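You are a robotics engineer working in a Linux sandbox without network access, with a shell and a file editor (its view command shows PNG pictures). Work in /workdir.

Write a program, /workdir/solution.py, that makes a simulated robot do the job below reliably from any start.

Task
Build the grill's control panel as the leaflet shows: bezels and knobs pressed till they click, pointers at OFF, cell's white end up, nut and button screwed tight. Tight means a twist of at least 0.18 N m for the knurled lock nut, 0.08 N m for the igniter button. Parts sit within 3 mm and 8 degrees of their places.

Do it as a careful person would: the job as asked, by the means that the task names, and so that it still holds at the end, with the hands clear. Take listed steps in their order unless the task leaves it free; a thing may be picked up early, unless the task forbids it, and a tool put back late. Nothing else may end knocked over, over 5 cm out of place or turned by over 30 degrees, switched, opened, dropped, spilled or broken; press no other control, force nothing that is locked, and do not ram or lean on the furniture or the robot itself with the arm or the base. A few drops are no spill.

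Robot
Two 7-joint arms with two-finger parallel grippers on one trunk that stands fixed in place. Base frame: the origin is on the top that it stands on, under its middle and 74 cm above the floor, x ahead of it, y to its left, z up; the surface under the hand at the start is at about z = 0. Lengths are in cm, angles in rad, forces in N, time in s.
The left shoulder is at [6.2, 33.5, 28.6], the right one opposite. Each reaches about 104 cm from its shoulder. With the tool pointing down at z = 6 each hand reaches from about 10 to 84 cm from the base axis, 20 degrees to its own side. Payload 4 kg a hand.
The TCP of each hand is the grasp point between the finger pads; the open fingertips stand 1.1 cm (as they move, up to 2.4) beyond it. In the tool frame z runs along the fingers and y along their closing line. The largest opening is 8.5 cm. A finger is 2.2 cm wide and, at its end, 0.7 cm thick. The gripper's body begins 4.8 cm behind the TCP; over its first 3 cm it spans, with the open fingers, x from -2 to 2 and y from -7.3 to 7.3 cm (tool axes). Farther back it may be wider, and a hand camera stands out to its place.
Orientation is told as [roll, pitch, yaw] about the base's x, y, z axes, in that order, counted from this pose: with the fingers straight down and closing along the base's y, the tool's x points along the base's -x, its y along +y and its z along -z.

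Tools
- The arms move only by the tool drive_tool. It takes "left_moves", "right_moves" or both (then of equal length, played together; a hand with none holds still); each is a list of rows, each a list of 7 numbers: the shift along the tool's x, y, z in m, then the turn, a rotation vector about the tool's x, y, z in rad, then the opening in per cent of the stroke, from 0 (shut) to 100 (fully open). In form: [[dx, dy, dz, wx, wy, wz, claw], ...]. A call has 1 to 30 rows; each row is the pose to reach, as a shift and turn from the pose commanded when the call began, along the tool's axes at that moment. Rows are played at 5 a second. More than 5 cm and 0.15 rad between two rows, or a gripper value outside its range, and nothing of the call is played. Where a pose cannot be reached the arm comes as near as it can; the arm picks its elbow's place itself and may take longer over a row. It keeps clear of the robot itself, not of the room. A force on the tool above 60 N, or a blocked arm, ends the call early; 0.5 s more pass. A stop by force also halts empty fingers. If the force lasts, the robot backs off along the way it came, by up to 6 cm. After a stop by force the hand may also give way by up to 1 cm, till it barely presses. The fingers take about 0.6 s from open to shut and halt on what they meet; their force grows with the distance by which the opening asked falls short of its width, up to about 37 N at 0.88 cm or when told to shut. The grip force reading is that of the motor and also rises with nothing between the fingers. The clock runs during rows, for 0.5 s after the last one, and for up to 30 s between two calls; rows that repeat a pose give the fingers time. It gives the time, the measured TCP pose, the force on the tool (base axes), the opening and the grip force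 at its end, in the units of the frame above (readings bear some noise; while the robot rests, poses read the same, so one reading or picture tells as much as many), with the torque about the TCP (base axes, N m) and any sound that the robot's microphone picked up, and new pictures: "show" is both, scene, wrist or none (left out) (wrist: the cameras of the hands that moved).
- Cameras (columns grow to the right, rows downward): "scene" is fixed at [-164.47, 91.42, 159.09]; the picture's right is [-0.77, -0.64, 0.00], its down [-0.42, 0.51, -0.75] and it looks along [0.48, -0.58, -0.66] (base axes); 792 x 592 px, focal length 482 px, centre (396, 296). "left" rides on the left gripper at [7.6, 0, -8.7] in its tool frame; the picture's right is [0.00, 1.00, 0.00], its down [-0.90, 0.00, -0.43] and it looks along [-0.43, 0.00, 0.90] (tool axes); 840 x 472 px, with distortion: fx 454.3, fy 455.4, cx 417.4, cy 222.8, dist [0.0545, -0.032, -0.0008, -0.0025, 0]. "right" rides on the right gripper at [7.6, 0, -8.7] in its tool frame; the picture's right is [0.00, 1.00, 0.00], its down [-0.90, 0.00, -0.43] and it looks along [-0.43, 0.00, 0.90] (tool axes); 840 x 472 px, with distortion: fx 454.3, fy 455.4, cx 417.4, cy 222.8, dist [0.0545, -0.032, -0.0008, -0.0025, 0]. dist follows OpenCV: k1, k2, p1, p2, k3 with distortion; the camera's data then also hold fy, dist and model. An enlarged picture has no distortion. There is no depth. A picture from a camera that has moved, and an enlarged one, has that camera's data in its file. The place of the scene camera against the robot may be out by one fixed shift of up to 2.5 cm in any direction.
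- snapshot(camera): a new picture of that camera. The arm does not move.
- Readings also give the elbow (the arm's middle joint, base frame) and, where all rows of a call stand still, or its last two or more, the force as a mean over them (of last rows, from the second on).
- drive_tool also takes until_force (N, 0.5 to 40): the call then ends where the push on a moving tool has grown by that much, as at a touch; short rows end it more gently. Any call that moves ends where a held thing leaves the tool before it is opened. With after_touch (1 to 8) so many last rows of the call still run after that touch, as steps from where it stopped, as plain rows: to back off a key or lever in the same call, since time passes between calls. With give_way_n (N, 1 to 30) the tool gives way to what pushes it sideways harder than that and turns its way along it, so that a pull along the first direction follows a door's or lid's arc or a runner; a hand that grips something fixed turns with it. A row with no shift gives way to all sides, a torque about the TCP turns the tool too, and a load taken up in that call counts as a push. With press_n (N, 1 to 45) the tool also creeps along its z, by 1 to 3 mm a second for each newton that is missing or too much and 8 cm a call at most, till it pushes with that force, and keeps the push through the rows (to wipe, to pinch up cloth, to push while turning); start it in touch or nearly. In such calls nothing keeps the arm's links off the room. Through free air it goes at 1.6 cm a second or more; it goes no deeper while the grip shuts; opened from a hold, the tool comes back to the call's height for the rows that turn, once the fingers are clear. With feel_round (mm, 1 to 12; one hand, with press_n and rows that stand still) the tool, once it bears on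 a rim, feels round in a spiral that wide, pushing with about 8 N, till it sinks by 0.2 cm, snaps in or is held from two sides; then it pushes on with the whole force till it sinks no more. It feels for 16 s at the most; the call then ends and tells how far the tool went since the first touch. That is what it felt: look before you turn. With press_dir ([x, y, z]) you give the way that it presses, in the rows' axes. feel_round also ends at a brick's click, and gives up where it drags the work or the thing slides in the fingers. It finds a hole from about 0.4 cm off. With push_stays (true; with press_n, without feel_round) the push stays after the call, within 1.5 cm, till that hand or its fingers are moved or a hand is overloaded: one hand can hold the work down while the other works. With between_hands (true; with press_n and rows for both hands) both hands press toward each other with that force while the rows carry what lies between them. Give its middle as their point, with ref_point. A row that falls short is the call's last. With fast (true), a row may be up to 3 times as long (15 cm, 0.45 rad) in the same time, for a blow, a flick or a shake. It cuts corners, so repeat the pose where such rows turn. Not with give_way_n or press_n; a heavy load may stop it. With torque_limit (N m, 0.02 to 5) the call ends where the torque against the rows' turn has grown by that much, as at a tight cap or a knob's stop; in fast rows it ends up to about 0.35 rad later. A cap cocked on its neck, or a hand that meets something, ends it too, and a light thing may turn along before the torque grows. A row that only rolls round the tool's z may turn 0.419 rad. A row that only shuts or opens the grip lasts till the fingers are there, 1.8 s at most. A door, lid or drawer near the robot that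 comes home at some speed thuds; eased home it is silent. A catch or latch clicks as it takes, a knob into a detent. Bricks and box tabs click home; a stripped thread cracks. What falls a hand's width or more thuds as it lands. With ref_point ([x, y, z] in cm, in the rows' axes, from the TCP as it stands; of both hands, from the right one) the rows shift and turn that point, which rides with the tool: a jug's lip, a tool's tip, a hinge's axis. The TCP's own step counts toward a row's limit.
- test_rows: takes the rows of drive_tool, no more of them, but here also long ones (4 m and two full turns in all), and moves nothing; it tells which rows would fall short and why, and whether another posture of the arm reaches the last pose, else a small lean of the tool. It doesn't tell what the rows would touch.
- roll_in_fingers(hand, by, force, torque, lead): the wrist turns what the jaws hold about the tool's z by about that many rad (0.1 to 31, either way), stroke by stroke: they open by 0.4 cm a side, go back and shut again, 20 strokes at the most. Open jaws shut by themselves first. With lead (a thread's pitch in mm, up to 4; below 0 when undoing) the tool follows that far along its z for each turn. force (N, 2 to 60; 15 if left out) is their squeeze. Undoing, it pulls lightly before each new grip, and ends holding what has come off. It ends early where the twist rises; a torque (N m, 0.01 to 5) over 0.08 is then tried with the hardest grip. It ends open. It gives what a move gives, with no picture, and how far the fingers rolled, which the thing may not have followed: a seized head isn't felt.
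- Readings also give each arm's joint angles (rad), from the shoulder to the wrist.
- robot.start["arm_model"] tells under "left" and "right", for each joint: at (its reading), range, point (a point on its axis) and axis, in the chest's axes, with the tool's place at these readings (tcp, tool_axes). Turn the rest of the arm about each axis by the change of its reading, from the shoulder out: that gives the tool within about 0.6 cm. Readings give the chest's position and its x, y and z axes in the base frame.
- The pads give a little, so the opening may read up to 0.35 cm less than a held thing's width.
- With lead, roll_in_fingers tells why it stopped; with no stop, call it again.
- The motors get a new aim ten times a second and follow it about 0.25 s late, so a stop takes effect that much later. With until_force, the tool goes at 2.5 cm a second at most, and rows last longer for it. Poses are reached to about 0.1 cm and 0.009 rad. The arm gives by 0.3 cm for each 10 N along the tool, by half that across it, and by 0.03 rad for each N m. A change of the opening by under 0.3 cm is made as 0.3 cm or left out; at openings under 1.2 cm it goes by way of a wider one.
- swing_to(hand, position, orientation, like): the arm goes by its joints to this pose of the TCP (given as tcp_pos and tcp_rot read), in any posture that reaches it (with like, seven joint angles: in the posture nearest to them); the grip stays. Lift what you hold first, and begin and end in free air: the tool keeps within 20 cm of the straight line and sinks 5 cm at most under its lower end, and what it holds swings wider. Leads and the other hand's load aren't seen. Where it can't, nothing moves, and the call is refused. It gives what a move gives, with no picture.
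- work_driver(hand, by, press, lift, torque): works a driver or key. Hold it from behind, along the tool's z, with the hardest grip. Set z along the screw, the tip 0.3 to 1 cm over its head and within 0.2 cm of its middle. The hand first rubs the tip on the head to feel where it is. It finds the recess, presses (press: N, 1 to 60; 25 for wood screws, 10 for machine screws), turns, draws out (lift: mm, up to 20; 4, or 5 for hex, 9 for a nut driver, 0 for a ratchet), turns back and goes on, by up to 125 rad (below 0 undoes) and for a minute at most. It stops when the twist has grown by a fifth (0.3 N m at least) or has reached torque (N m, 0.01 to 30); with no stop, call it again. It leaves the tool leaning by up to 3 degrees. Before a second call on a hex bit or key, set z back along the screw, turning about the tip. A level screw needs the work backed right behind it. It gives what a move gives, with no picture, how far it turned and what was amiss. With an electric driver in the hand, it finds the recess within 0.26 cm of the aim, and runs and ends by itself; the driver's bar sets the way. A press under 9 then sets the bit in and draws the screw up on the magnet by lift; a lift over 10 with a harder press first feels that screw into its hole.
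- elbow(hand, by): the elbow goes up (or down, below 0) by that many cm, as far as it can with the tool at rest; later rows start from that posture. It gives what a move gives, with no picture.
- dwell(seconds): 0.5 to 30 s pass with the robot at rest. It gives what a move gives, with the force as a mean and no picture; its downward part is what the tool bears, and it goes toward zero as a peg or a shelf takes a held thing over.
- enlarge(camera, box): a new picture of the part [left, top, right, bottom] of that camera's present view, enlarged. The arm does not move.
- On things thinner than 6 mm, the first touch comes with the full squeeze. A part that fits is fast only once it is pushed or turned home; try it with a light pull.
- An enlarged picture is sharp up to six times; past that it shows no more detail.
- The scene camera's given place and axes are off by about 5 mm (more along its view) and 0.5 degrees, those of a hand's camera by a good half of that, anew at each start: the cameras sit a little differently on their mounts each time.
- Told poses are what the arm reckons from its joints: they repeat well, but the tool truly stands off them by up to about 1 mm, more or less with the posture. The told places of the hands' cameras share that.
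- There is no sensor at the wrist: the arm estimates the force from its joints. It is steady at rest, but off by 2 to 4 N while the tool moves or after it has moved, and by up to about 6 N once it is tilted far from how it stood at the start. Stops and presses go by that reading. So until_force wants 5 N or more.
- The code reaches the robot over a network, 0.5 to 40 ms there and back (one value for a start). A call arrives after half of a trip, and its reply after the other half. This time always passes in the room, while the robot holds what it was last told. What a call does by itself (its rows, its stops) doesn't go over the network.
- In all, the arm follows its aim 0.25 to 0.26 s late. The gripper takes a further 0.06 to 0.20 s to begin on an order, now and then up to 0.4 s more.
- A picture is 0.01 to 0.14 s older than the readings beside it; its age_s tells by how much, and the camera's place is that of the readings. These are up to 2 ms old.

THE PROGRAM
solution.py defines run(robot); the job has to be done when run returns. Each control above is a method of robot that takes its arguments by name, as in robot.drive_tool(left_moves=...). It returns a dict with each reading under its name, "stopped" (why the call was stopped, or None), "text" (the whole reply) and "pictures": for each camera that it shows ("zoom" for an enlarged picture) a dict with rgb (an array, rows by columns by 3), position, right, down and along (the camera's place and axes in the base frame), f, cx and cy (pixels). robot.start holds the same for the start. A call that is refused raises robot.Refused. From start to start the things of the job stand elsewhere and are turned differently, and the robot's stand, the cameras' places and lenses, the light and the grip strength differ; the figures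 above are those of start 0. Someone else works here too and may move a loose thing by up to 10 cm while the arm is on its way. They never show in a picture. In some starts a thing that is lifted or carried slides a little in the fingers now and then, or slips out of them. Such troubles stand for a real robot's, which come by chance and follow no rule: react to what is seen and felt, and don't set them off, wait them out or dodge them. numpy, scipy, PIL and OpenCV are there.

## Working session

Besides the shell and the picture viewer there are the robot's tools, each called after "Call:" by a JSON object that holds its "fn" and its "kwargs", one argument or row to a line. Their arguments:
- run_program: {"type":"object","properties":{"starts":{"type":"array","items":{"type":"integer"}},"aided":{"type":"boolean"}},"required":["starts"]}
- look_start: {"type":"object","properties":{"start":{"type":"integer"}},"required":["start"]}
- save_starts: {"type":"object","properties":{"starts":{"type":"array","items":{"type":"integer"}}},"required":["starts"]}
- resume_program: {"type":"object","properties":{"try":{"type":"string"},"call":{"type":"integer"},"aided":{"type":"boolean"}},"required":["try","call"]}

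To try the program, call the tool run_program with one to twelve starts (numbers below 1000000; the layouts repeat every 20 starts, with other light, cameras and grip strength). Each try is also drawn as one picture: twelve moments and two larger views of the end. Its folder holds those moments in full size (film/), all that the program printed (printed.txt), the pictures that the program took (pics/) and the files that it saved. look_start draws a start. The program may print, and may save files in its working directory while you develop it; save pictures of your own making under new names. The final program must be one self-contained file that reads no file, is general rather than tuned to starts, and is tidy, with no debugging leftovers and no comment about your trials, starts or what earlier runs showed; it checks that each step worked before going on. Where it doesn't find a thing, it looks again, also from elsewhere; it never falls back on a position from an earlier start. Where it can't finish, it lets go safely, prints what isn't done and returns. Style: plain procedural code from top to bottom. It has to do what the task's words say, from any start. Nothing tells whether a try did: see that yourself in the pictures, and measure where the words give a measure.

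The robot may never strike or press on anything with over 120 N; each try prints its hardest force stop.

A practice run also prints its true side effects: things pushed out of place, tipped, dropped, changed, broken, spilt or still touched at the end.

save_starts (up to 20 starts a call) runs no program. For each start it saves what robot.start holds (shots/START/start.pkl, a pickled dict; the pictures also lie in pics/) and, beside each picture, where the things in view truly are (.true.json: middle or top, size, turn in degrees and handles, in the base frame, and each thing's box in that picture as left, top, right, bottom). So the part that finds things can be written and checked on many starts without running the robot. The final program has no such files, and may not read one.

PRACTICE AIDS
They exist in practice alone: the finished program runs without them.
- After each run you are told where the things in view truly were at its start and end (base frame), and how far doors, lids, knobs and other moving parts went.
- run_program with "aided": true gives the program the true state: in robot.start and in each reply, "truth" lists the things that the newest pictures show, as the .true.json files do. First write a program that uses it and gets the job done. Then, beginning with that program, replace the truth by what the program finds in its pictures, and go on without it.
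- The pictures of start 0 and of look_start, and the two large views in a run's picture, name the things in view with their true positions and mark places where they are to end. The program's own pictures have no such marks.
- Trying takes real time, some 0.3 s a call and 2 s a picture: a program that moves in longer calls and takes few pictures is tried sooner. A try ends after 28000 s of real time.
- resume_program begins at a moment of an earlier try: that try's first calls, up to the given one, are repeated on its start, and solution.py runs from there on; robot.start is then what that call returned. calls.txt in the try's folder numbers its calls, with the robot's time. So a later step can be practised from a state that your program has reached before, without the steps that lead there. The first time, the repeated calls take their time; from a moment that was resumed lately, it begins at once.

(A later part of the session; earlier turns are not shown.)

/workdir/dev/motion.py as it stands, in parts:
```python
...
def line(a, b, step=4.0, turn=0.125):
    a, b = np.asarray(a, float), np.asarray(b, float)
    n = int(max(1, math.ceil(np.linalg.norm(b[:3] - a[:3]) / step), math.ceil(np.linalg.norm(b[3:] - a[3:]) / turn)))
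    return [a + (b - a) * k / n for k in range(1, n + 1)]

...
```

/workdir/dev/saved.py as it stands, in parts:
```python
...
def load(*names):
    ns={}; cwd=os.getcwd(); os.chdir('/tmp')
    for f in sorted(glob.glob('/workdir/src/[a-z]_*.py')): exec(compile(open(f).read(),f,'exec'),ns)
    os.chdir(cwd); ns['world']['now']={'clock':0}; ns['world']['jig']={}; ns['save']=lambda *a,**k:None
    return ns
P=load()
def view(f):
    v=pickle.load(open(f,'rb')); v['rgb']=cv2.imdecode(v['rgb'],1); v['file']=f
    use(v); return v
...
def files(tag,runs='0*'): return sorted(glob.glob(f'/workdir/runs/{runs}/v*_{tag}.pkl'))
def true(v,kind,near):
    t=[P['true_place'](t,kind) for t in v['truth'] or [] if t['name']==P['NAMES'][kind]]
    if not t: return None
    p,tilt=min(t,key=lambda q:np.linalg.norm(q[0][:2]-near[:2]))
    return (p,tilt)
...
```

View /workdir/runs/027_start7/film.png

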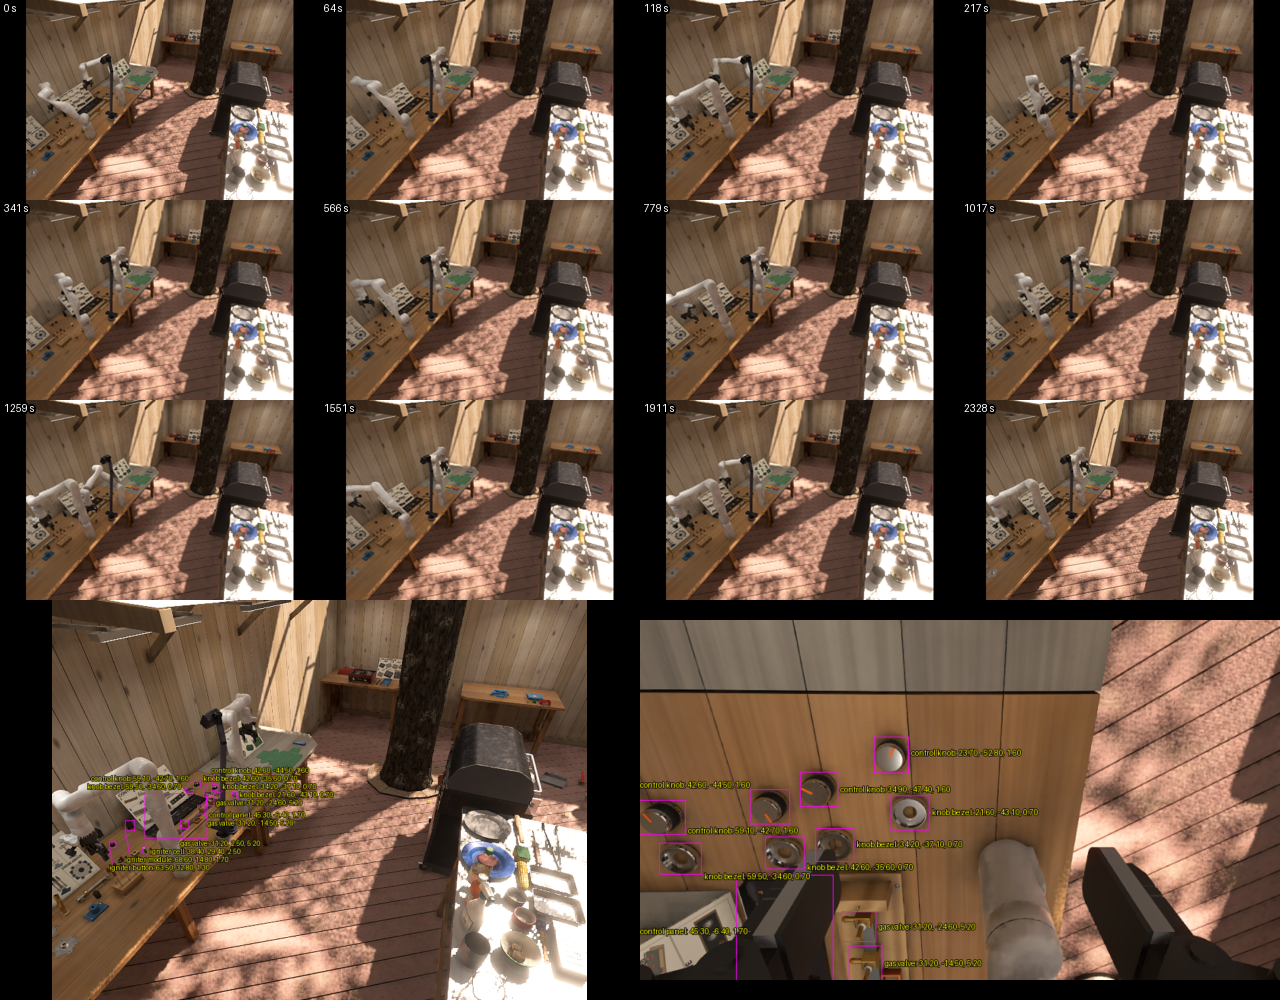

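```bash
cd /workdir && tail -25 runs/027_start7/calls.txt | cut -c1-260; grep -n "refused\|STOP" runs/027_start7/log.txt | cut -c1-220 | tail; cat runs/027_start7/printed.txt | tail -5; python3 - <<'E'
import sys; sys.path.insert(0,'dev')
from saved import *
for f in files('close_module','027_start7')+files('again_module','027_start7')[:40]:
    v=view(f); print(f[-24:], np.round(v['tool'],2), v.get('spot'))
E
```

```text
999 2252.8 s drive_tool
1000 2261.9 s swing_to
1001 2261.9 s snapshot
1002 2263.9 s drive_tool
1003 2263.9 s snapshot
1004 2265.5 s drive_tool
1005 2265.5 s snapshot
1006 2267.2 s drive_tool
1007 2267.2 s snapshot
1008 2268.9 s drive_tool
1009 2268.9 s snapshot
1010 2272.3 s drive_tool
1011 2272.3 s snapshot
1012 2274.7 s drive_tool
1013 2274.7 s snapshot
1014 2277.2 s drive_tool
1015 2277.2 s snapshot
1016 2278.7 s drive_tool
1017 2278.7 s snapshot
1018 2280.2 s drive_tool
1019 2280.2 s snapshot
1020 2286.1 s drive_tool
1021 2292.6 s swing_to
1022 2323.3 s drive_tool
1023 2328.3 s swing_to
Stopped: no module could be found and built in
Not done: module, panel, nut, cell, button, bezel, bezel, bezel, bezel, knob, knob, knob, knob
t7/v101_close_module.pkl [67.19 18.76 27.1   0.82  0.   -0.  ] [67.14920635 18.79174603  0.          0.        ]
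t7/v122_close_module.pkl [67.45 19.06 27.12  0.82  0.   -0.  ] [67.43076923 19.12692308  0.          0.        ]
t7/v183_close_module.pkl [6.701e+01 1.903e+01 2.705e+01 8.200e-01 0.000e+00 1.000e-02] [67.0376 18.946   0.      0.    ]
t7/v095_again_module.pkl [54.01  5.97 36.99  1.57  0.44  0.  ] None
t7/v096_again_module.pkl [54.01 20.96 37.    1.57  0.44  0.  ] None
t7/v097_again_module.pkl [ 5.388e+01  3.604e+01  3.700e+01  1.570e+00  4.400e-01 -1.000e-02] None
t7/v098_again_module.pkl [53.05 48.03 36.94  1.57  0.31  0.  ] None
t7/v099_again_module.pkl [48.92 59.97 37.11  1.57  0.15 -0.  ] None
t7/v100_again_module.pkl [54.02 -5.98 36.94  4.71  0.45  0.  ] None
t7/v102_again_module.pkl [19.97 62.   40.    1.57  0.15 -0.  ] None
t7/v103_again_module.pkl [20.   51.99 39.97  1.57  0.29  0.  ] None
t7/v104_again_module.pkl [19.93 39.97 40.05  1.57  0.44  0.  ] None
t7/v105_again_module.pkl [22.06 23.99 40.06  1.57  0.44 -0.  ] None
t7/v106_again_module.pkl [24.04  8.09 40.11  1.57  0.45  0.  ] None
t7/v107_again_module.pkl [ 5.394e+01  6.040e+00  3.726e+01  1.570e+00  4.500e-01 -1.000e-02] None
t7/v108_again_module.pkl [54.04 20.98 36.96  1.57  0.44  0.  ] None
t7/v109_again_module.pkl [54.1  35.96 36.97  1.57  0.44  0.  ] None
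t7/v110_again_module.pkl [53.52 42.28 36.92  1.57  0.36 -0.  ] None
t7/v111_again_module.pkl [53.09 43.09 36.95  1.57  0.35 -0.  ] None
t7/v112_again_module.pkl [ 20.03 -62.01  39.99   4.71   0.15  -0.  ] None
t7/v113_again_module.pkl [ 19.95 -51.98  40.02   4.72   0.3    0.  ] None
t7/v114_again_module.pkl [ 19.96 -39.96  40.02   4.71   0.44   0.  ] None
t7/v115_again_module.pkl [ 21.91 -23.99  40.1    4.72   0.45   0.  ] None
t7/v116_again_module.pkl [ 2.407e+01 -8.000e+00  4.006e+01  4.700e+00  4.400e-01 -1.000e-02] None
t7/v117_again_module.pkl [54.13 -5.97 37.13  4.72  0.45  0.  ] None
t7/v118_again_module.pkl [ 53.93 -21.05  37.09   4.71   0.45   0.  ] None
t7/v119_again_module.pkl [ 54.02 -36.01  36.96   4.71   0.44  -0.  ] None
t7/v120_again_module.pkl [ 5.334e+01 -4.280e+01  3.693e+01  4.710e+00  3.600e-01  1.000e-02] None
t7/v121_again_module.pkl [ 5.295e+01 -4.362e+01  3.692e+01  4.710e+00  3.400e-01  1.000e-02] None
t7/v123_again_module.pkl [24.95 67.91 37.03  1.57  0.16  0.  ] None
t7/v124_again_module.pkl [25.08 58.14 36.92  1.58  0.3   0.  ] None
t7/v125_again_module.pkl [24.99 45.9  37.02  1.57  0.44 -0.  ] None
t7/v126_again_module.pkl [26.85 30.02 36.99  1.57  0.44 -0.  ] None
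t7/v127_again_module.pkl [28.98 14.02 37.07  1.57  0.45  0.  ] None
t7/v128_again_module.pkl [54.06 11.95 34.06  1.57  0.45  0.  ] None
t7/v129_again_module.pkl [ 5.396e+01  2.703e+01  3.406e+01  1.570e+00  4.400e-01 -1.000e-02] None
t7/v130_again_module.pkl [53.97 42.06 33.98  1.57  0.45  0.  ] None
t7/v131_again_module.pkl [53.   53.96 33.91  1.57  0.3   0.  ] None
t7/v132_again_module.pkl [48.91 65.94 34.12  1.58  0.15  0.  ] None
t7/v133_again_module.pkl [ 25.   -55.94  36.98   4.71   0.15   0.  ] None
t7/v134_again_module.pkl [ 24.96 -46.01  37.03   4.71   0.3   -0.  ] None
t7/v135_again_module.pkl [ 24.94 -34.06  37.     4.71   0.44  -0.  ] None
t7/v136_again_module.pkl [ 26.97 -17.9   37.     4.72   0.44   0.  ] None
```

```bash
cd /workdir && python3 - <<'E'
import sys; sys.path.insert(0,'dev')
from saved import *
ims=[]
for n in ('v095_again_module','v096_again_module','v101_close_module','v094_dropped_module'):
    v=view(f'runs/027_start7/{n}.pkl'); im=v['rgb'][...,::-1].copy()
    u=P['project'](v,np.array([68.6,14.8,1.7])); cv2.circle(im,tuple(u.astype(int)),40,(0,255,0),1)
    ims.append(im)
cv2.imwrite('/tmp/a.png',np.vstack([np.hstack(ims[:2]),np.hstack(ims[2:])]))
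E
```

```text
(no output)
```

View /tmp/a.png

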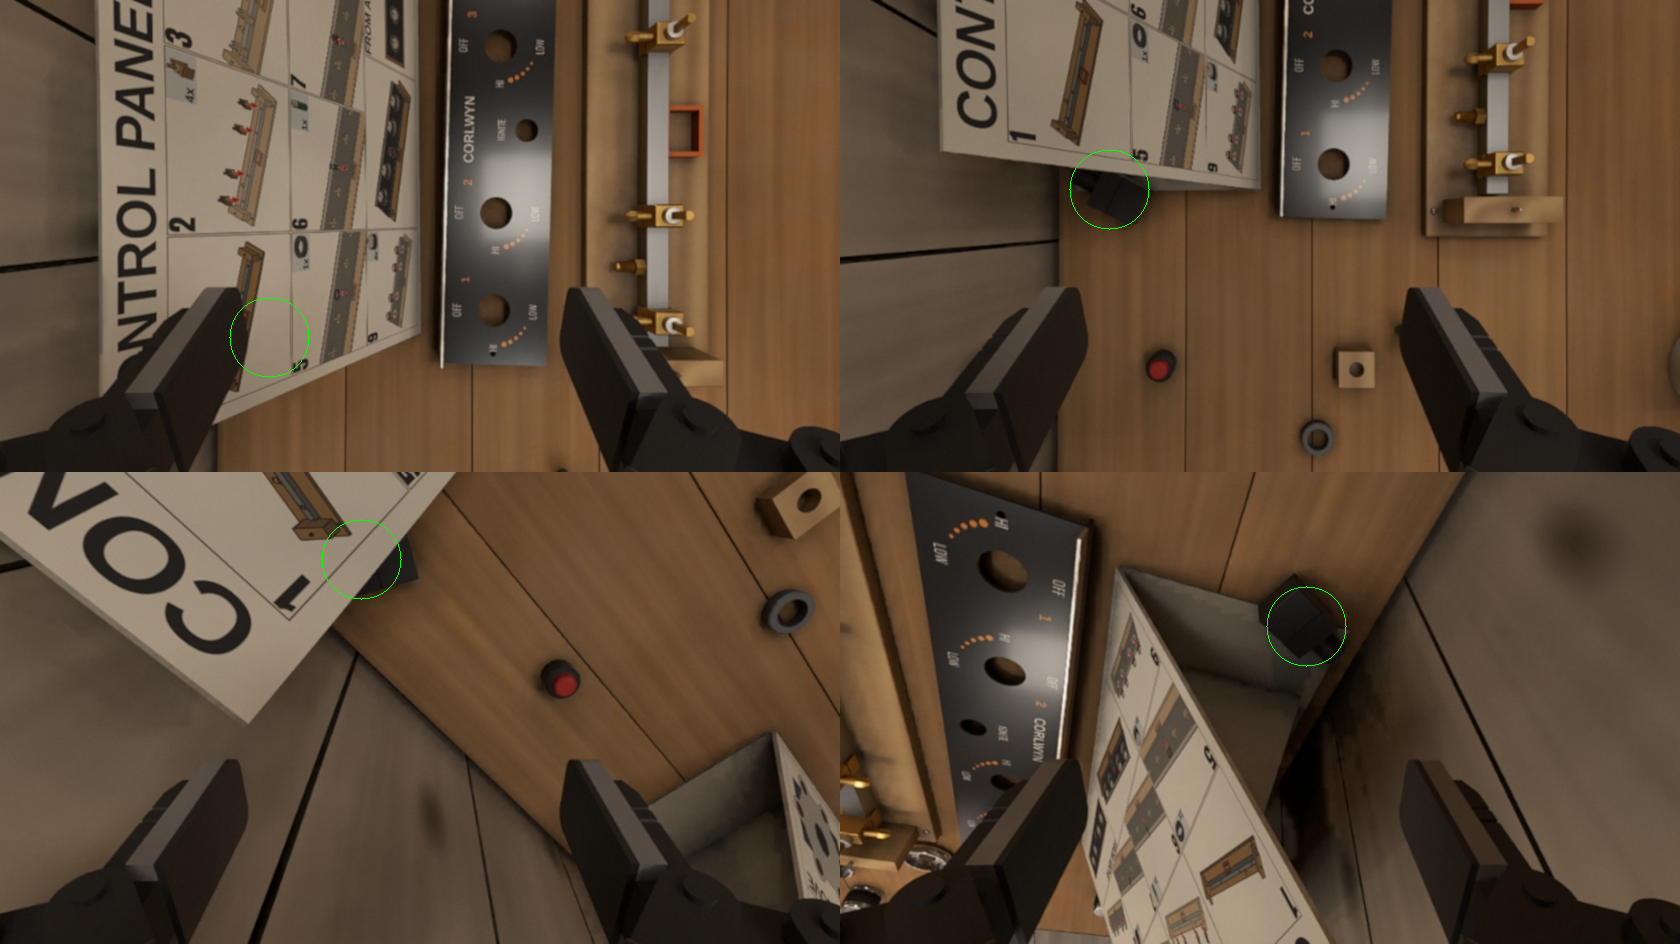

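```bash
cd /workdir && for s in 0 1 13 2; do echo "=== $s"; grep -aE "INJECT|found fallen|NO GRIP|NO PLAN|STOP|choose|sight fallen|END|grip |truth" runs/027_start$s/log.txt | grep -av "held thing left" | cut -c1-215 | tail -22; done
```

```text
=== 0
[2718] found fallen valve 0.42 [48.013, 22.905, 2.566] [([48.0, 22.9, 2.6], 90)]
[2761] choose valve (2.9, -8.5) right at [48.176, 20.226, -2.986, -1.046] yaw 2.095 pitch -0.3 w 0.75 cost -25.967 relay end [46.486, -32.11, 6.406, 2.094, 1.15]
[2766]   sight fallen 0.591 [0.066, -0.048, 0.006] [([48.0, 22.9, 2.6], 176.0, 90)]
[2771]   STOP right stopped in row 11 (right hand): the force on the tool changed by as much as was asked; the [48.52, 19.49, 5.24, 2.089, -0.3] [48.436, 19.775, 4.34, 2.09, -0.3]
[2771]   NO GRIP [0.084, -0.285, 0.9, -0.001, 0.0] ERR [-0.88, -2.84, -2.38, 2.0] tilt 90
[2776]   truth [([48.0, 22.9, 2.6], 93.0, 90), ([54.2, 51.7, 1.1], -146.0, 90), ([31.2, 32.5, 5.2], -90.0, 0), ([31.2, 22.5, 5.2], -90.0, 0)]
[2894] found fallen valve 0.423 [47.973, 22.897, 2.659] [([48.0, 22.9, 2.6], 90)]
[2939] choose valve (2.9, -8.5) right at [48.089, 20.217, -2.872, -1.064] yaw -1.064 pitch 0.5 w 0.75 cost -26.488 relay end [16.146, 9.0, 7.153, 3.142, -0.65]
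[2945]   sight fallen 0.488 [0.091, -0.066, 0.005] [([48.0, 22.9, 2.6], 93.0, 90)]
[2949]   STOP right stopped in row 10 (right hand): the force on the tool changed by as much as was asked; the [48.71, 19.26, 5.19, 5.234, 0.499] [48.564, 19.537, 4.449, 5.226, 0.5]
[2949]   NO GRIP [0.146, -0.277, 0.741, 0.009, -0.001] ERR [-0.99, -2.8, -2.28, 2.03] tilt 90
[2954]   truth [([48.0, 22.9, 2.6], 92.0, 90), ([54.2, 51.7, 1.1], -146.0, 90), ([31.2, 32.5, 5.2], -90.0, 0), ([31.2, 22.5, 5.2], -90.0, 0)]
[3548]   NO PLAN [[56.9, 51.5, -4.4, 0.4]]
[3710] found fallen valve 0.402 [48.031, 22.898, 2.526] [([48.0, 22.9, 2.6], 90)]
[3936] found fallen valve 0.357 [47.946, 22.853, 2.8] [([48.0, 22.9, 2.6], 90)]
[3970] choose valve (2.9, -8.5) left at [48.036, 20.174, -2.677, -1.073] yaw 2.068 pitch -0.3 w 0.75 cost -26.706 relay end [8.959, 70.399, 6.361, 3.665, 1.15]
[3974]   sight fallen 0.623 [0.083, -0.331, 0.08] [([48.0, 22.9, 2.6], 92.0, 90)]
[3978]   STOP left stopped in row 11 (left hand): the force on the tool changed by as much as was asked; the  [48.62, 19.37, 5.16, 2.107, -0.3] [48.548, 19.571, 4.625, 2.109, -0.3]
[3978]   NO GRIP [0.072, -0.201, 0.535, -0.002, 0.0] ERR [-0.88, -2.99, -2.1, 2.07] tilt 90
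[3983]   truth [([48.0, 22.9, 2.6], 92.0, 90), ([54.2, 51.7, 1.1], -146.0, 90), ([31.2, 32.5, 5.2], -90.0, 0), ([31.2, 22.5, 5.2], -90.0, 0)]
[4085] found fallen valve 0.475 [54.173, 51.669, 1.148] [([54.2, 51.7, 1.1], 90)]
[4130] END 15 left
=== 1
[748]   grip 2.2 39.2 [0.063, 0.009, 0.033, 0.005, 0.0] [-0.9, -0.5, -0.6]
[776] choose module (0, 0) left at [30.345, 35.315, 0.0, 3.011] yaw 4.582 pitch 0 w 2.8 cost 0.603  end [27.135, 3.988, 6.237, 1.57, 0.0]
[789]   grip 2.81 38.6 [-0.046, 0.024, 0.023, -0.001, -0.003] [-0.6, 1.3, -1.0]
[795] INJECTED module [30.18, 32.6, 15.98, 4.238, 0.003] 4 31
[798]   truth [([20.8, 39.9, 1.4], 19.0, 90)]
[992] found fallen module 0.757 [20.871, 39.906, 1.429] [([20.8, 39.9, 1.4], 90)]
[1022] choose module (0, 0) left at [20.004, 42.462, -5.033, 1.898] yaw 5.039 pitch -0.6 w 4.0 cost -44.074 relay end [52.91, 41.91, 4.303, 3.927, 0.993]
[1030]   sight fallen 0.707 [0.016, 0.005, -0.196] [([20.8, 39.9, 1.4], 19.0, 90)]
[1038]   grip 4.0 38.9 [0.022, 0.022, -0.044, 0.004, 0.001] [-1.8, 0.8, 0.3]
[1068] choose module (0, 0) left at [54.064, 43.064, 0.0, 7.05] yaw 8.62 pitch 0 w 2.8 cost 0.0  end [27.135, 3.988, 6.237, 1.57, 0.0]
[1080]   grip 2.81 38.5 [0.015, -0.045, 0.093, 0.007, 0.002] [-0.5, 1.0, -0.1]
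[1102] choose panel (0, 0) left at [42.391, 4.982, 0.0, 6.246] yaw 7.817 pitch 0 w 0.3 cost 1.608  end [35.385, 3.979, 9.05, 1.57, 0.0]
[1125]   grip 0.28 35.3 [0.023, -0.001, -0.02, -0.001, 0.002] [-1.7, 1.0, -0.6]
[1130] INJECTED panel [42.74, 3.76, 17.35, 1.543, -0.002] 4 8
[1133]   truth [([39.4, 3.0, 4.5], -90.0, 34)]
[1228] choose panel (0, 0) right at [35.267, 2.848, 0.0, 0.017] yaw 4.73 pitch 0 w 0.3 cost 0.0  end [35.372, 3.998, 9.05, 4.711, 0.0]
[1233]   truth [([39.4, 3.0, 4.5], -90.0, 34)]
[1513] choose panel (0, 0) right at [35.4, 2.235, 0.0, 0.017] yaw 4.73 pitch 0 w 0.3 cost 0.0  end [35.372, 3.998, 9.05, 4.711, 0.0]
[1518]   truth [([39.4, 3.0, 4.5], -90.0, 34)]
[1897] choose panel (0, 0) right at [37.612, 2.569, 0.0, 6.279] yaw 10.991 pitch 0 w 0.3 cost 0.0  end [35.372, 3.998, 9.05, 4.711, 0.0]
[1902]   truth [([39.4, 3.0, 4.5], -90.0, 34)]
[2018] END 12 left
=== 13
[1290]   sight fallen 0.778 [-0.043, -0.15, 0.036] [([20.5, 7.6, 1.4], -33.0, 90)]
[1299]   grip 4.0 40.7 [0.008, 0.018, -0.075, 0.003, -0.003] [-1.0, 1.0, 1.2]
[1332] choose module (0, 0) right at [17.051, -8.912, 0.0, 4.217] yaw 5.788 pitch 0 w 2.8 cost 0.505  end [27.12, 4.119, 6.237, 4.711, 0.0]
[1345]   grip 2.81 40.4 [0.032, 0.033, 0.043, 0.002, 0.003] [0.1, 0.8, 5.1]
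[1361] choose panel (0, 0) right at [41.099, 3.318, 0.0, -0.016] yaw 4.696 pitch 0 w 0.3 cost 0.392  end [35.37, 4.111, 9.05, 4.711, 0.0]
[1384]   grip 0.29 37.0 [0.033, -0.018, -0.04, 0.001, -0.004] [1.1, 1.0, 0.5]
[1390] INJECTED panel [38.66, 4.16, 17.3, 4.702, -0.002] 5 7
[1393]   truth [([47.6, 4.2, 0.8], -88.0, 170)]
[1409] choose panel (0, 0) right at [50.135, 4.72, 0.0, 3.213] yaw 7.925 pitch 0 w 0.3 cost 0.766  end [35.37, 4.111, 9.05, 4.711, 0.0]
[1420]   truth [([47.6, 4.2, 0.8], -88.0, 170)]
[1492] choose panel (0, 0) left at [50.672, 4.308, 0.0, 3.177] yaw 4.747 pitch 0 w 0.3 cost 0.695  end [35.389, 3.922, 9.05, 1.566, 0.0]
[1518]   grip 0.4 38.0 [-0.126, 0.015, 0.18, -0.001, -0.002] [-0.8, -2.2, 4.6]
[1546] choose panel (0, 0) left at [50.713, 4.168, 0.0, 3.161] yaw 4.731 pitch 0 w 0.3 cost 3.647  end [35.389, 3.922, 9.05, 1.566, 0.0]
[1573]   grip 0.43 37.9 [-0.056, -0.067, 0.18, 0.003, -0.002] [-0.5, -0.6, 5.8]
[1601] choose panel (0, 0) left at [50.924, 4.105, 0.0, 3.147] yaw 4.718 pitch 0 w 0.3 cost 6.597  end [35.389, 3.922, 9.05, 1.566, 0.0]
[1613]   truth [([48.0, 4.2, 0.8], -90.0, 170)]
[2109]   NO PLAN []
[2183] choose panel (0, 0) left at [51.175, 4.255, 0.0, 3.152] yaw 7.865 pitch 0 w 0.3 cost 0.897  end [35.389, 3.922, 9.05, 4.708, 0.0]
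[2188]   truth [([48.0, 4.2, 0.8], -90.0, 170)]
[2210] choose panel (0, 0) right at [50.981, 4.197, 0.0, 3.148] yaw 7.861 pitch 0 w 0.3 cost 1.222  end [35.37, 4.111, 9.05, 4.711, 0.0]
[2222]   truth [([48.0, 4.2, 0.8], -90.0, 170)]
[2355] END 12 left
=== 2
[3951] choose valve (2.9, -18.5) right at [21.383, 18.145, -4.4, 1.767] yaw 4.908 pitch 0 w 0.75 cost -26.715 relay end [30.393, 9.607, 6.506, 5.498, 1.15]
[3956]   sight fallen 0.413 [0.122, -0.168, -0.074] [([23.0, 16.0, 1.1], 88.0, 90)]
[3965]   grip 0.63 47.1 [-0.031, -0.038, -0.029, 0.001, 0.002] [1.0, -4.4, -0.8]
[3988] choose valve (2.9, -18.5) right at [30.963, 9.037, 0.0, 7.046] yaw 10.187 pitch 0 w 2.2 cost 6.349  end [29.954, -44.518, 6.027, 3.141, 0.0]
[4002]   grip 2.18 48.8 [0.065, -0.006, -0.077, 0.004, 0.003] [0.9, -3.0, -2.0]
[4029] choose module (0, 0) left at [47.528, 5.925, 0.0, 2.662] yaw 4.233 pitch 0 w 2.8 cost 2.773  end [27.137, -26.047, 6.237, 1.569, 0.0]
[4038]   grip 2.81 48.9 [-0.017, -0.019, 0.013, -0.001, -0.002] [1.8, 0.9, 0.1]
[4044] INJECTED module [40.01, -6.8, 16.11, 3.054, 0.0] 12 28
[4048]   truth [([38.2, -12.3, 2.2], 180.0, 90)]
[4235] found fallen module 0.498 [38.241, -12.343, 2.182] [([38.2, -12.3, 2.2], 90)]
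[4278] choose module (0, 0) right at [38.137, -15.038, -4.357, -1.609] yaw 1.532 pitch -0.5 w 2.05 cost -31.464 relay end [51.491, 13.129, 7.023, 3.665, 1.122]
[4282]   sight fallen 0.382 [-0.016, 0.097, 0.029] [([38.2, -12.3, 2.2], 180.0, 90)]
[4290]   grip 2.07 48.4 [-0.315, 0.146, -0.003, -0.005, -0.005] [-0.3, -3.2, 6.9]
[4330] choose module (0, 0) left at [52.993, 13.996, 0.0, 0.848] yaw 2.419 pitch 0 w 2.8 cost 2.773  end [27.137, -26.047, 6.237, 1.569, 0.0]
[4341]   grip 2.81 48.5 [-0.042, -0.078, 0.033, 0.006, 0.002] [0.9, 0.4, 0.1]
[4380] choose panel (0, 0) right at [42.31, -26.156, 0.0, 0.006] yaw 1.577 pitch 0 w 0.3 cost 2.002  end [35.314, -26.021, 9.05, 1.57, 0.0]
[4406]   grip 0.33 45.1 [0.02, 0.005, -0.05, 0.001, -0.003] [0.9, -3.4, -0.2]
[4411] INJECTED panel [45.42, -25.76, 17.35, 1.576, 0.005] 3 8
[4414]   truth [([40.5, -25.9, 2.3], -90.0, 6)]
[4414] choose panel (0, 0) right at [37.597, -25.631, 0.0, -0.005] yaw 1.566 pitch 0 w 0.3 cost 0.0  end [35.314, -26.021, 9.05, 1.57, 0.0]
[4444]   grip 0.41 45.7 [-0.077, 0.055, 0.17, -0.002, -0.003] [3.5, -3.3, 1.5]
[4466] END 11 left
```

```bash
cd /workdir && cat dev/t_noplan.py dev/sv.py dev/ed.py; grep -aE "INJECT|found fallen|NO GRIP|NO PLAN|STOP|choose|sight fallen|END|grip |truth" runs/027_start2/log.txt | grep -av "held thing left" | cut -c1-200 | head -48
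```

```text
import sys,time; sys.path.insert(0,'/workdir/dev')
from saved import *
import re,json
W=P['world']; P['log']=lambda *a:None
def state(run,kind,spot):
    W.update(pickle.load(open(f'/tmp/world_{run}.pkl','rb'))); W['lost']={}
    fs=files('again_'+kind,run); V=[view(f) for f in fs[-20:]]; W['things']=[t for t in V[0]['things'] if 'lie' not in t]
    cache=f'/tmp/fallen_{run}.pkl'
    if not os.path.exists(cache): pickle.dump(P['fit_fallen'](P['nearest_views'](V,np.array(spot)),kind,np.array(spot)),open(cache,'wb'))
    s,where=pickle.load(open(cache,'rb')); P['enter'](kind,**P['as_fallen'](kind,where)); return W['things'][-1],V,s
CASES=[('024_start6','module',[23.5,-5.7,1.4,0]),('024_start11','valve',[38.5,19.3,0,0]),('024_start4','knob',[23.7,-22.6,1.4,0]),('024_start8','module',[10.5,-11,0,0]),('024_start10','button',[41.7,24.8,0,0])]
if __name__=='__main__':
  for run,kind,spot in CASES:
    t,V,s=state(run,kind,spot); posts=P['obstacles'](t); print(run,round(s,2),t['place'].round(2),'axis z',t['lie'][2,2].round(2))
    W['seat costs']=P['seat_costs'](kind,P['PARTS'][kind]['seats'][0])
    o=[x for x in P['grasp_options'](kind) if x['thing'] is t]; print('  options',[(x['hand'],round(x['yaw'],1),x['pitch'],round(x['cost'])) for x in o[:4]])
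    if o: continue
    for grip,yaw,pitch,extra in P['grips_on'](t):
        pose=P['grasp_pose'](t['place'],grip,yaw,pitch); b=P['hand_balls'](grip[0]+1.6); g=P['gaps'](b,pose,posts); k=g.argmin()
        print('   ',round(yaw,2),pitch,round(extra),'gap',g.min().round(2),b[k].round(1),[(h,round(np.linalg.norm(P['wrist'](h,pose))),round(abs(P['wrap'](P['twist'](h,pose))),2)) for h in P['SIDE']])
"""survey views of a full run, from its pics folder and log"""
import sys; sys.path.insert(0,'/workdir/dev')
from saved import P,np,cv2,glob
import json,re,data2
from scipy.spatial.transform import Rotation as Rot
CAM=np.column_stack([[0,1,0],[-0.9,0,-0.43],[-0.43,0,0.9]]); CAM=CAM/np.linalg.norm(CAM,axis=0)
def pic_view(f,opening=8.5):
    d=json.load(open(f)); d['rgb']=np.ascontiguousarray(cv2.imread(f[:-4]+'png')[...,::-1]); hand=f.split('_')[-1][:-5]
    A=np.column_stack([d['right'],d['down'],d['along']])@CAM.T; r,p,y=Rot.from_matrix(A*[-1,1,-1]).as_euler('xyz')
    return P['as_view'](d,hand,np.array([*(d['position']-A@[7.6,0,-8.7]),y,p,r]),opening)
def survey(run):
    F=[f for f in sorted(glob.glob(f'/workdir/runs/{run}/pics/*.json')) if not f.split('/')[-1].startswith('000')][:32]
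    V=[v for v in map(pic_view,F) if v['tool'][2]>30][:20]
    W=P['world']; W['mount']={}; W['jig']={}
    for l in open(f'/workdir/runs/{run}/log.txt'):
        if 'calibrated' in l:
            a,b,j=[json.loads(x) for x in re.findall(r'\[[^\[\]]*,[^\[\]]*\]',l)]; h=l.split()[2]; W['mount'][h]=np.r_[a,np.array(b)/1000]; W['jig'][h]=np.array(j)
    W['wood']={h:P['wood_hue']([v for v in V if v['hand']==h][:5]) for h in P['SIDE']}
    W['shoulders']={'left':np.array([6.2,33.5,28.6]),'right':np.array([6.2,-33.5,28.6])}
    W.update(things=[dict(kind='jig',place=W['jig']['left'],built=True)],posts=np.zeros((0,4)),false=[],tried=[],working=None)
    return V,data2.parts(int(run.split('start')[1]))
import re
def sub(f,a,b):
    p='/workdir/src/'+f; s=open(p).read(); assert s.count(a)==1,(f,a,s.count(a)); open(p,'w').write(s.replace(a,b))
def func(f,name,text):
    """replace a whole top-level function (text may hold several, or be empty)"""
    p='/workdir/src/'+f; s=open(p).read()
    m=re.search(r'^def '+name+r'\(.*?(?=^\S|\Z)',s,re.S|re.M); assert m,(f,name)
    tail='\n\n\n' if m.end()<len(s) else '\n'
    open(p,'w').write(s[:m.start()]+(text.strip('\n')+tail if text.strip() else '')+s[m.end():])
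[201] choose valve (2.9, 18.5) left at [58.058, 17.527, 0.0, 4.988] yaw 8.129 pitch 0 w 2.2 cost 6.817  end [30.062, -7.551, 6.027, 3.14, 0.0]
[213]   grip 2.18 49.3 [-0.089, -0.045, 0.023, -0.005, -0.005] [-0.8, -1.7, 0.0]
[218] INJECTED valve [54.02, 13.63, 13.04, 2.052, 0.0] 3 17
[221]   truth [([10.3, 7.1, 3.2], 71.0, 0), ([21.5, 4.7, 3.2], 178.0, 0), ([54.5, 12.5, 3.2], -152.0, 0), ([7.7, -11.5, 3.2], 142.0, 0)]
[221] choose valve (2.9, 18.5) left at [21.608, 5.964, 0.0, 4.699] yaw 7.841 pitch 0 w 2.2 cost 6.517  end [30.062, -7.551, 6.027, 3.14, 0.0]
[235]   grip 2.18 48.7 [-0.023, -0.0, 0.003, -0.007, -0.007] [0.3, -1.9, -0.3]
[258] choose valve (2.9, 8.5) left at [53.944, 13.589, 0.0, 5.156] yaw 8.298 pitch 0 w 2.2 cost 0.227  end [30.049, -17.551, 6.027, 3.14, 0.0]
[270]   grip 2.18 48.5 [-0.026, -0.009, -0.007, 0.002, 0.0] [-1.3, 0.1, -1.1]
[301] choose valve (2.9, -8.5) right at [11.477, 6.659, 0.0, 2.797] yaw 5.938 pitch 0 w 2.2 cost 2.296  end [29.96, -34.518, 6.027, 3.141, 0.0]
[313]   grip 2.18 48.5 [0.018, 0.032, 0.023, 0.0, 0.0] [1.2, 1.6, -2.5]
[319] INJECTED valve [22.86, -10.07, 13.0, 5.019, 0.004] 9 26
[322]   truth [([21.1, -0.3, 1.1], -7.0, 90), ([31.2, -7.6, 5.2], -90.0, 0), ([31.2, -17.6, 5.2], -90.0, 0), ([7.7, -11.5, 3.2], 142.0, 0)]
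[407] found fallen valve 0.461 [21.216, -0.385, 1.019] [([21.1, -0.3, 1.1], 90)]
[407] choose valve (2.9, -8.5) left at [23.587, 0.871, -4.4, 0.024] yaw 3.165 pitch 0 w 0.75 cost -32.277 relay end [20.319, 5.607, 6.446, 0.524, 1.15]
[442]   sight fallen 0.512 [-0.067, 0.007, 0.017] [([21.1, -0.3, 1.1], -7.0, 90)]
[446]   STOP left stopped in row 11 (left hand): the force on the tool changed by as much as was asked; the  [23.56, 0.81, 3.62, 3.171, 0.003] [23.52, 0.884, 2.709, 3.166, 0.0]
[446]   NO GRIP [0.04, -0.074, 0.911, 0.005, 0.003] ERR [2.57, 2.37, -2.3, -1.42] tilt 90
[451]   truth [([21.1, -0.3, 1.1], -7.0, 90), ([31.2, -7.6, 5.2], -90.0, 0), ([31.2, -17.6, 5.2], -90.0, 0), ([7.7, -11.5, 3.2], 142.0, 0)]
[550] found fallen valve 0.493 [21.099, -0.371, 1.051] [([21.1, -0.3, 1.1], 90)]
[591] choose valve (2.9, -8.5) right at [23.467, 0.885, -4.4, 0.024] yaw 3.165 pitch 0 w 0.75 cost -32.322 relay end [16.544, 12.79, 6.443, 5.236, 1.15]
[596]   sight fallen 0.477 [-0.031, 0.011, -0.051] [([21.1, -0.3, 1.1], -7.0, 90)]
[601]   STOP right stopped in row 10 (right hand): the force on the tool changed by as much as was asked; the [23.48, 0.95, 3.57, 3.173, 0.001] [23.437, 0.94, 2.709, 3.173, 0.0]
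[601]   NO GRIP [0.043, 0.01, 0.861, 0.0, 0.001] ERR [2.48, 2.43, -2.3, -1.42] tilt 90
[606]   truth [([21.1, -0.3, 1.1], -7.0, 90), ([31.2, -7.6, 5.2], -90.0, 0), ([31.2, -17.6, 5.2], -90.0, 0), ([7.7, -11.5, 3.2], 142.0, 0)]
[711] found fallen valve 0.518 [21.118, -0.317, 1.049] [([21.1, -0.3, 1.1], 90)]
[752] choose valve (2.9, -8.5) right at [23.45, 1.0, -4.4, 0.05] yaw 3.191 pitch 0 w 0.75 cost -28.244 relay end [16.549, 12.781, 6.457, 5.236, 1.15]
[757]   sight fallen 0.448 [-0.032, -0.006, -0.065] [([21.1, -0.3, 1.1], -7.0, 90)]
[762]   STOP right stopped in row 10 (right hand): the force on the tool changed by as much as was asked; the [23.42, 0.95, 3.57, 3.181, 0.005] [23.423, 0.951, 2.709, 3.184, 0.0]
[762]   NO GRIP [-0.003, -0.001, 0.861, -0.003, 0.005] ERR [2.47, 2.44, -2.3, -1.41] tilt 90
[767]   truth [([21.1, -0.3, 1.1], -7.0, 90), ([31.2, -7.6, 5.2], -90.0, 0), ([31.2, -17.6, 5.2], -90.0, 0), ([7.7, -11.5, 3.2], 142.0, 0)]
[876] found fallen valve 0.459 [21.115, -0.364, 0.992] [([21.1, -0.3, 1.1], 90)]
[921] choose valve (2.9, -8.5) left at [23.493, 0.873, -4.4, 0.015] yaw 3.157 pitch 0 w 0.75 cost -27.885 relay end [16.11, 12.0, 6.463, 0.0, 1.15]
[926]   sight fallen 0.453 [-0.033, -0.066, -0.088] [([21.1, -0.3, 1.1], -7.0, 90)]
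[930]   STOP left stopped in row 10 (left hand): the force on the tool changed by as much as was asked; the  [23.41, 0.88, 3.61, 3.171, -0.002] [23.462, 0.89, 2.709, 3.172, 0.0]
[930]   NO GRIP [-0.052, -0.01, 0.901, -0.001, -0.002] ERR [2.51, 2.38, -2.3, -1.42] tilt 90
[936]   truth [([21.1, -0.3, 1.1], -7.0, 90), ([31.2, -7.6, 5.2], -90.0, 0), ([31.2, -17.6, 5.2], -90.0, 0), ([7.7, -11.5, 3.2], 142.0, 0)]
[1412] choose valve (2.9, -8.5) left at [8.489, -10.558, 0.0, 4.056] yaw 7.197 pitch 0.5 w 2.2 cost 7.128 relay end [16.708, -9.0, 4.251, 0.0, 0.5]
[1426]   grip 2.18 48.8 [0.015, 0.002, 0.049, -0.009, 0.001] [-1.1, -0.9, 0.7]
[1456] choose valve (2.9, -8.5) right at [15.989, -9.0, 0.0, 3.14] yaw 6.282 pitch 0 w 2.2 cost 1.06  end [29.96, -34.518, 6.027, 3.141, 0.0]
[1469]   grip 2.18 48.6 [0.071, 0.014, 0.003, -0.001, 0.0] [-0.1, -0.5, -2.0]
[3243]   NO PLAN []
[3406] found fallen valve 0.492 [21.15, -0.363, 1.07] [([21.1, -0.3, 1.1], 90)]
[3406] choose valve (2.9, -18.5) right at [23.522, 0.891, -4.4, 0.022] yaw 0.022 pitch 0 w 0.75 cost -21.605 relay end [24.647, 9.898, 5.96, 2.88, -0.65]
[3439]   sight fallen 0.369 [-0.059, 0.003, 0.004] [([21.1, -0.3, 1.1], -7.0, 90)]
[3443]   STOP right stopped in row 11 (right hand): the force on the tool changed by as much as was asked; the [23.53, 0.95, 3.6, 6.301, -0.003] [23.464, 0.881, 2.709, 6.303, 0.0]
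[3443]   NO GRIP [0.066, 0.069, 0.891, -0.002, -0.003] ERR [2.51, 2.37, -2.3, -1.43] tilt 90
[3448]   truth [([21.1, -0.3, 1.1], -7.0, 90), ([31.2, -7.6, 5.2], -90.0, 0), ([31.2, -17.6, 5.2], -90.0, 0), ([31.2, -34.6, 5.2], -90.0, 0)]
[3557] found fallen valve 0.46 [21.183, -0.353, 1.183] [([21.1, -0.3, 1.1], 90)]
```

```bash
cd /workdir && python3 - <<'E'
import json,glob
seen={}
for f in glob.glob('shots/*/pics/*.true.json')+glob.glob('shots/*/*.true.json'):
    d=json.load(open(f)); d=d if isinstance(d,list) else d.get('things',d)
    for t in d: seen.setdefault(t['name'],t)
for k,t in seen.items(): print(k,{a:b for a,b in t.items() if a in('size','centre','yaw')})
E
python3 - <<'E'
import sys; sys.path.insert(0,'/workdir/dev')
from saved import *
ims=[]
for n in ('v095_again_module','v096_again_module','v105_again_module','v115_again_module'):
    v=view(f'/workdir/runs/027_start7/{n}.pkl'); im=v['rgb'][...,::-1].copy()
    jig=[t for t in v['things'] if t['kind']=='jig'][0]['place']
    for hx,hy,z,c in ((5.3,25.3,1.2,(0,255,0)),):
        pts=P['spread'](np.array([(2.9+a*hx,b*hy,z) for a,b in ((-1,-1),(-1,1),(1,1),(1,-1),(-1,-1))]),jig)
        for a,b in zip(pts,pts[1:]):
            for u in P['project'](v,np.linspace(a,b,60)): cv2.circle(im,tuple(u.round().astype(int)),1,c,-1)
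    ims.append(im)
cv2.imwrite('/tmp/a.png',np.vstack([np.hstack(ims[:2]),np.hstack(ims[2:])]))
E
```

```text
control panel {'centre': [44.7, -6.0, 1.7], 'size': [48.0, 11.0, 3.3], 'yaw': -88.0}
gas valve {'centre': [18.5, -16.1, 3.2], 'size': [2.2, 5.1, 6.4], 'yaw': 108.0}
igniter module {'centre': [51.3, 25.6, 3.7], 'size': [4.0, 2.8, 7.4], 'yaw': 87.0}
igniter cell {'centre': [55.1, 38.8, 2.5], 'size': [1.4, 1.4, 5.0], 'yaw': -119.0}
knob bezel {'centre': [32.1, -40.8, 0.7], 'size': [5.8, 5.5, 1.3], 'yaw': -61.0}
control knob {'centre': [42.1, -52.1, 1.6], 'size': [4.5, 4.5, 3.2], 'yaw': -106.0}
knurled lock nut {'centre': [57.8, 26.8, 0.5], 'size': [3.4, 3.2, 1.0], 'yaw': 165.0}
igniter button {'centre': [38.0, 40.9, 1.3], 'size': [2.9, 2.9, 2.5], 'yaw': 174.0}
leaflet {'centre': [63.9, -5.8, 13.3], 'size': [42.0, 19.3, 26.5], 'yaw': -88.0}
kebab skewer {'centre': [30.1, 47.1, 9.1], 'size': [1.3, 1.3, 17.0], 'yaw': -90.0}
```

View /tmp/a.png

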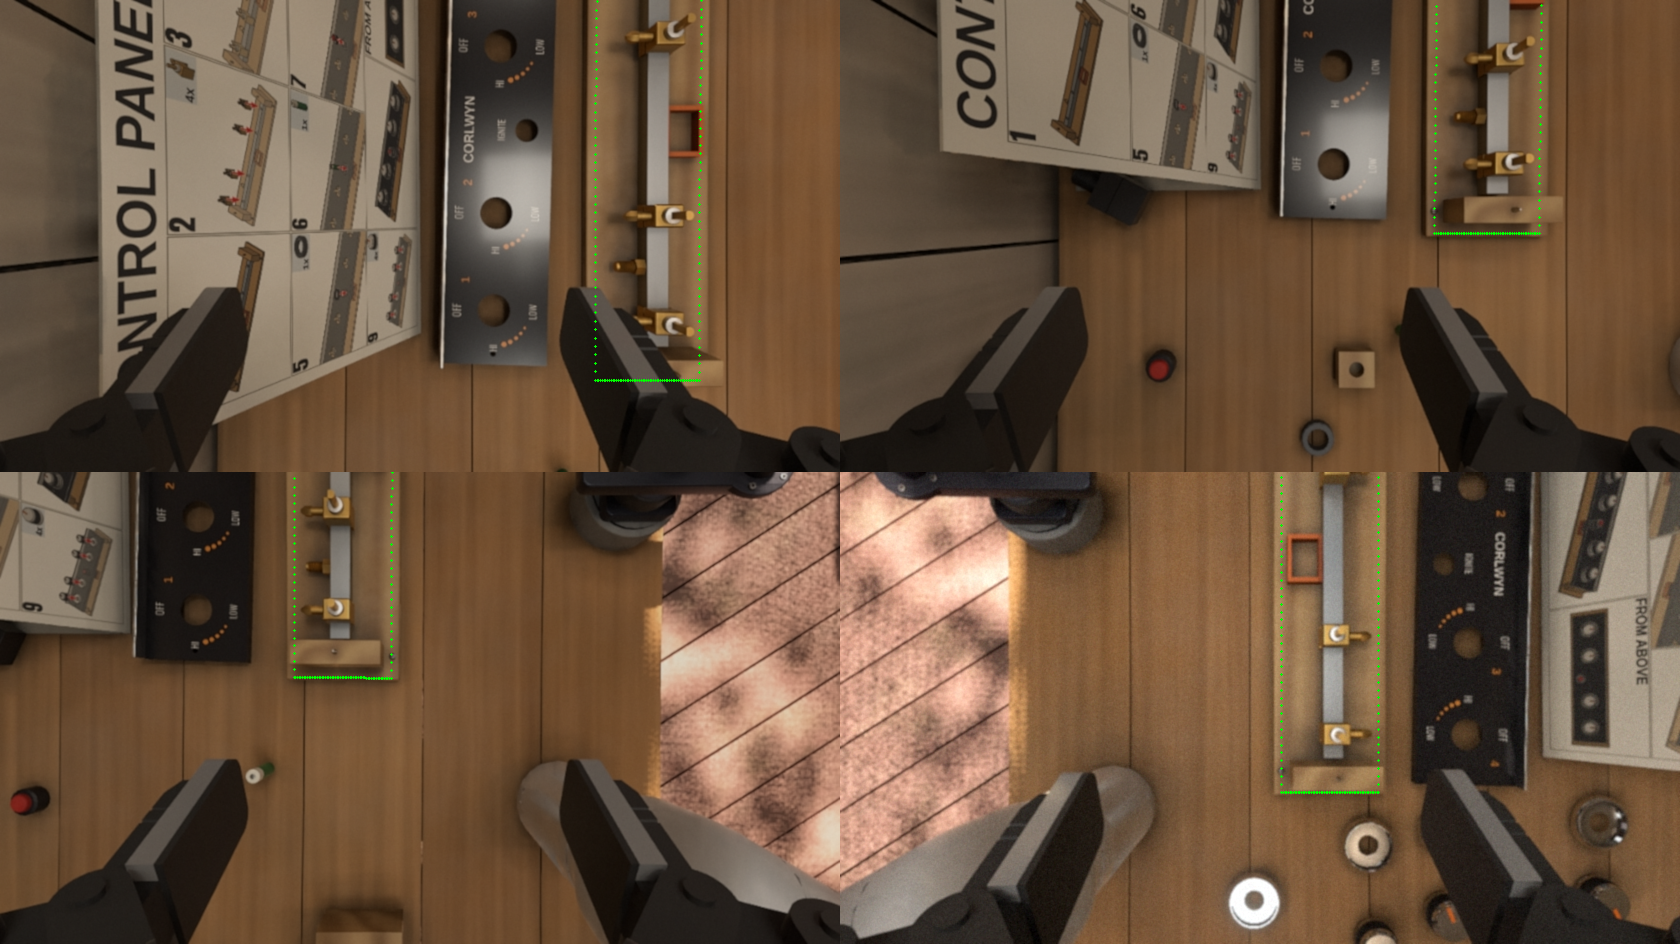

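```bash
cd /workdir && python3 - <<'E'
import sys; sys.path.insert(0,'/workdir/dev')
from saved import *
ims=[]
for n,z in (('v105_again_module',1.2),('v106_again_module',1.2),('v106_again_module',2.2),('v105_again_module',6.0)):
    v=view(f'/workdir/runs/027_start7/{n}.pkl')
    jig=[t for t in v['things'] if t['kind']=='jig'][0]['place']
    S=24; xs=np.arange(-8,8,1/S); ys=np.arange(28,8,-1/S)
    g=np.stack(np.meshgrid(2.9+xs,ys,[z]),-1).reshape(-1,3)
    im=P['sample'](v['rgb'],P['project'](v,P['spread'](g,jig))).reshape(len(ys),len(xs),3)[...,::-1].copy()
    im=(255*(im/255)**0.7).astype(np.uint8)
    for x in range(-8,8): cv2.line(im,((x+8)*S,0),((x+8)*S,12),(0,255,0)); cv2.putText(im,str(x),((x+8)*S-5,24),0,0.35,(0,255,0)); cv2.line(im,((x+8)*S,240),((x+8)*S,250),(0,255,0))
    for y in range(9,28): cv2.line(im,(0,(28-y)*S),(10,(28-y)*S),(0,255,0)); cv2.putText(im,str(y),(12,(28-y)*S+4),0,0.35,(0,255,0)); cv2.line(im,(240,(28-y)*S),(250,(28-y)*S),(0,255,0))
    ims.append(im)
cv2.imwrite('/tmp/a.png',np.hstack(ims))
E
```

```text
(no output)
```

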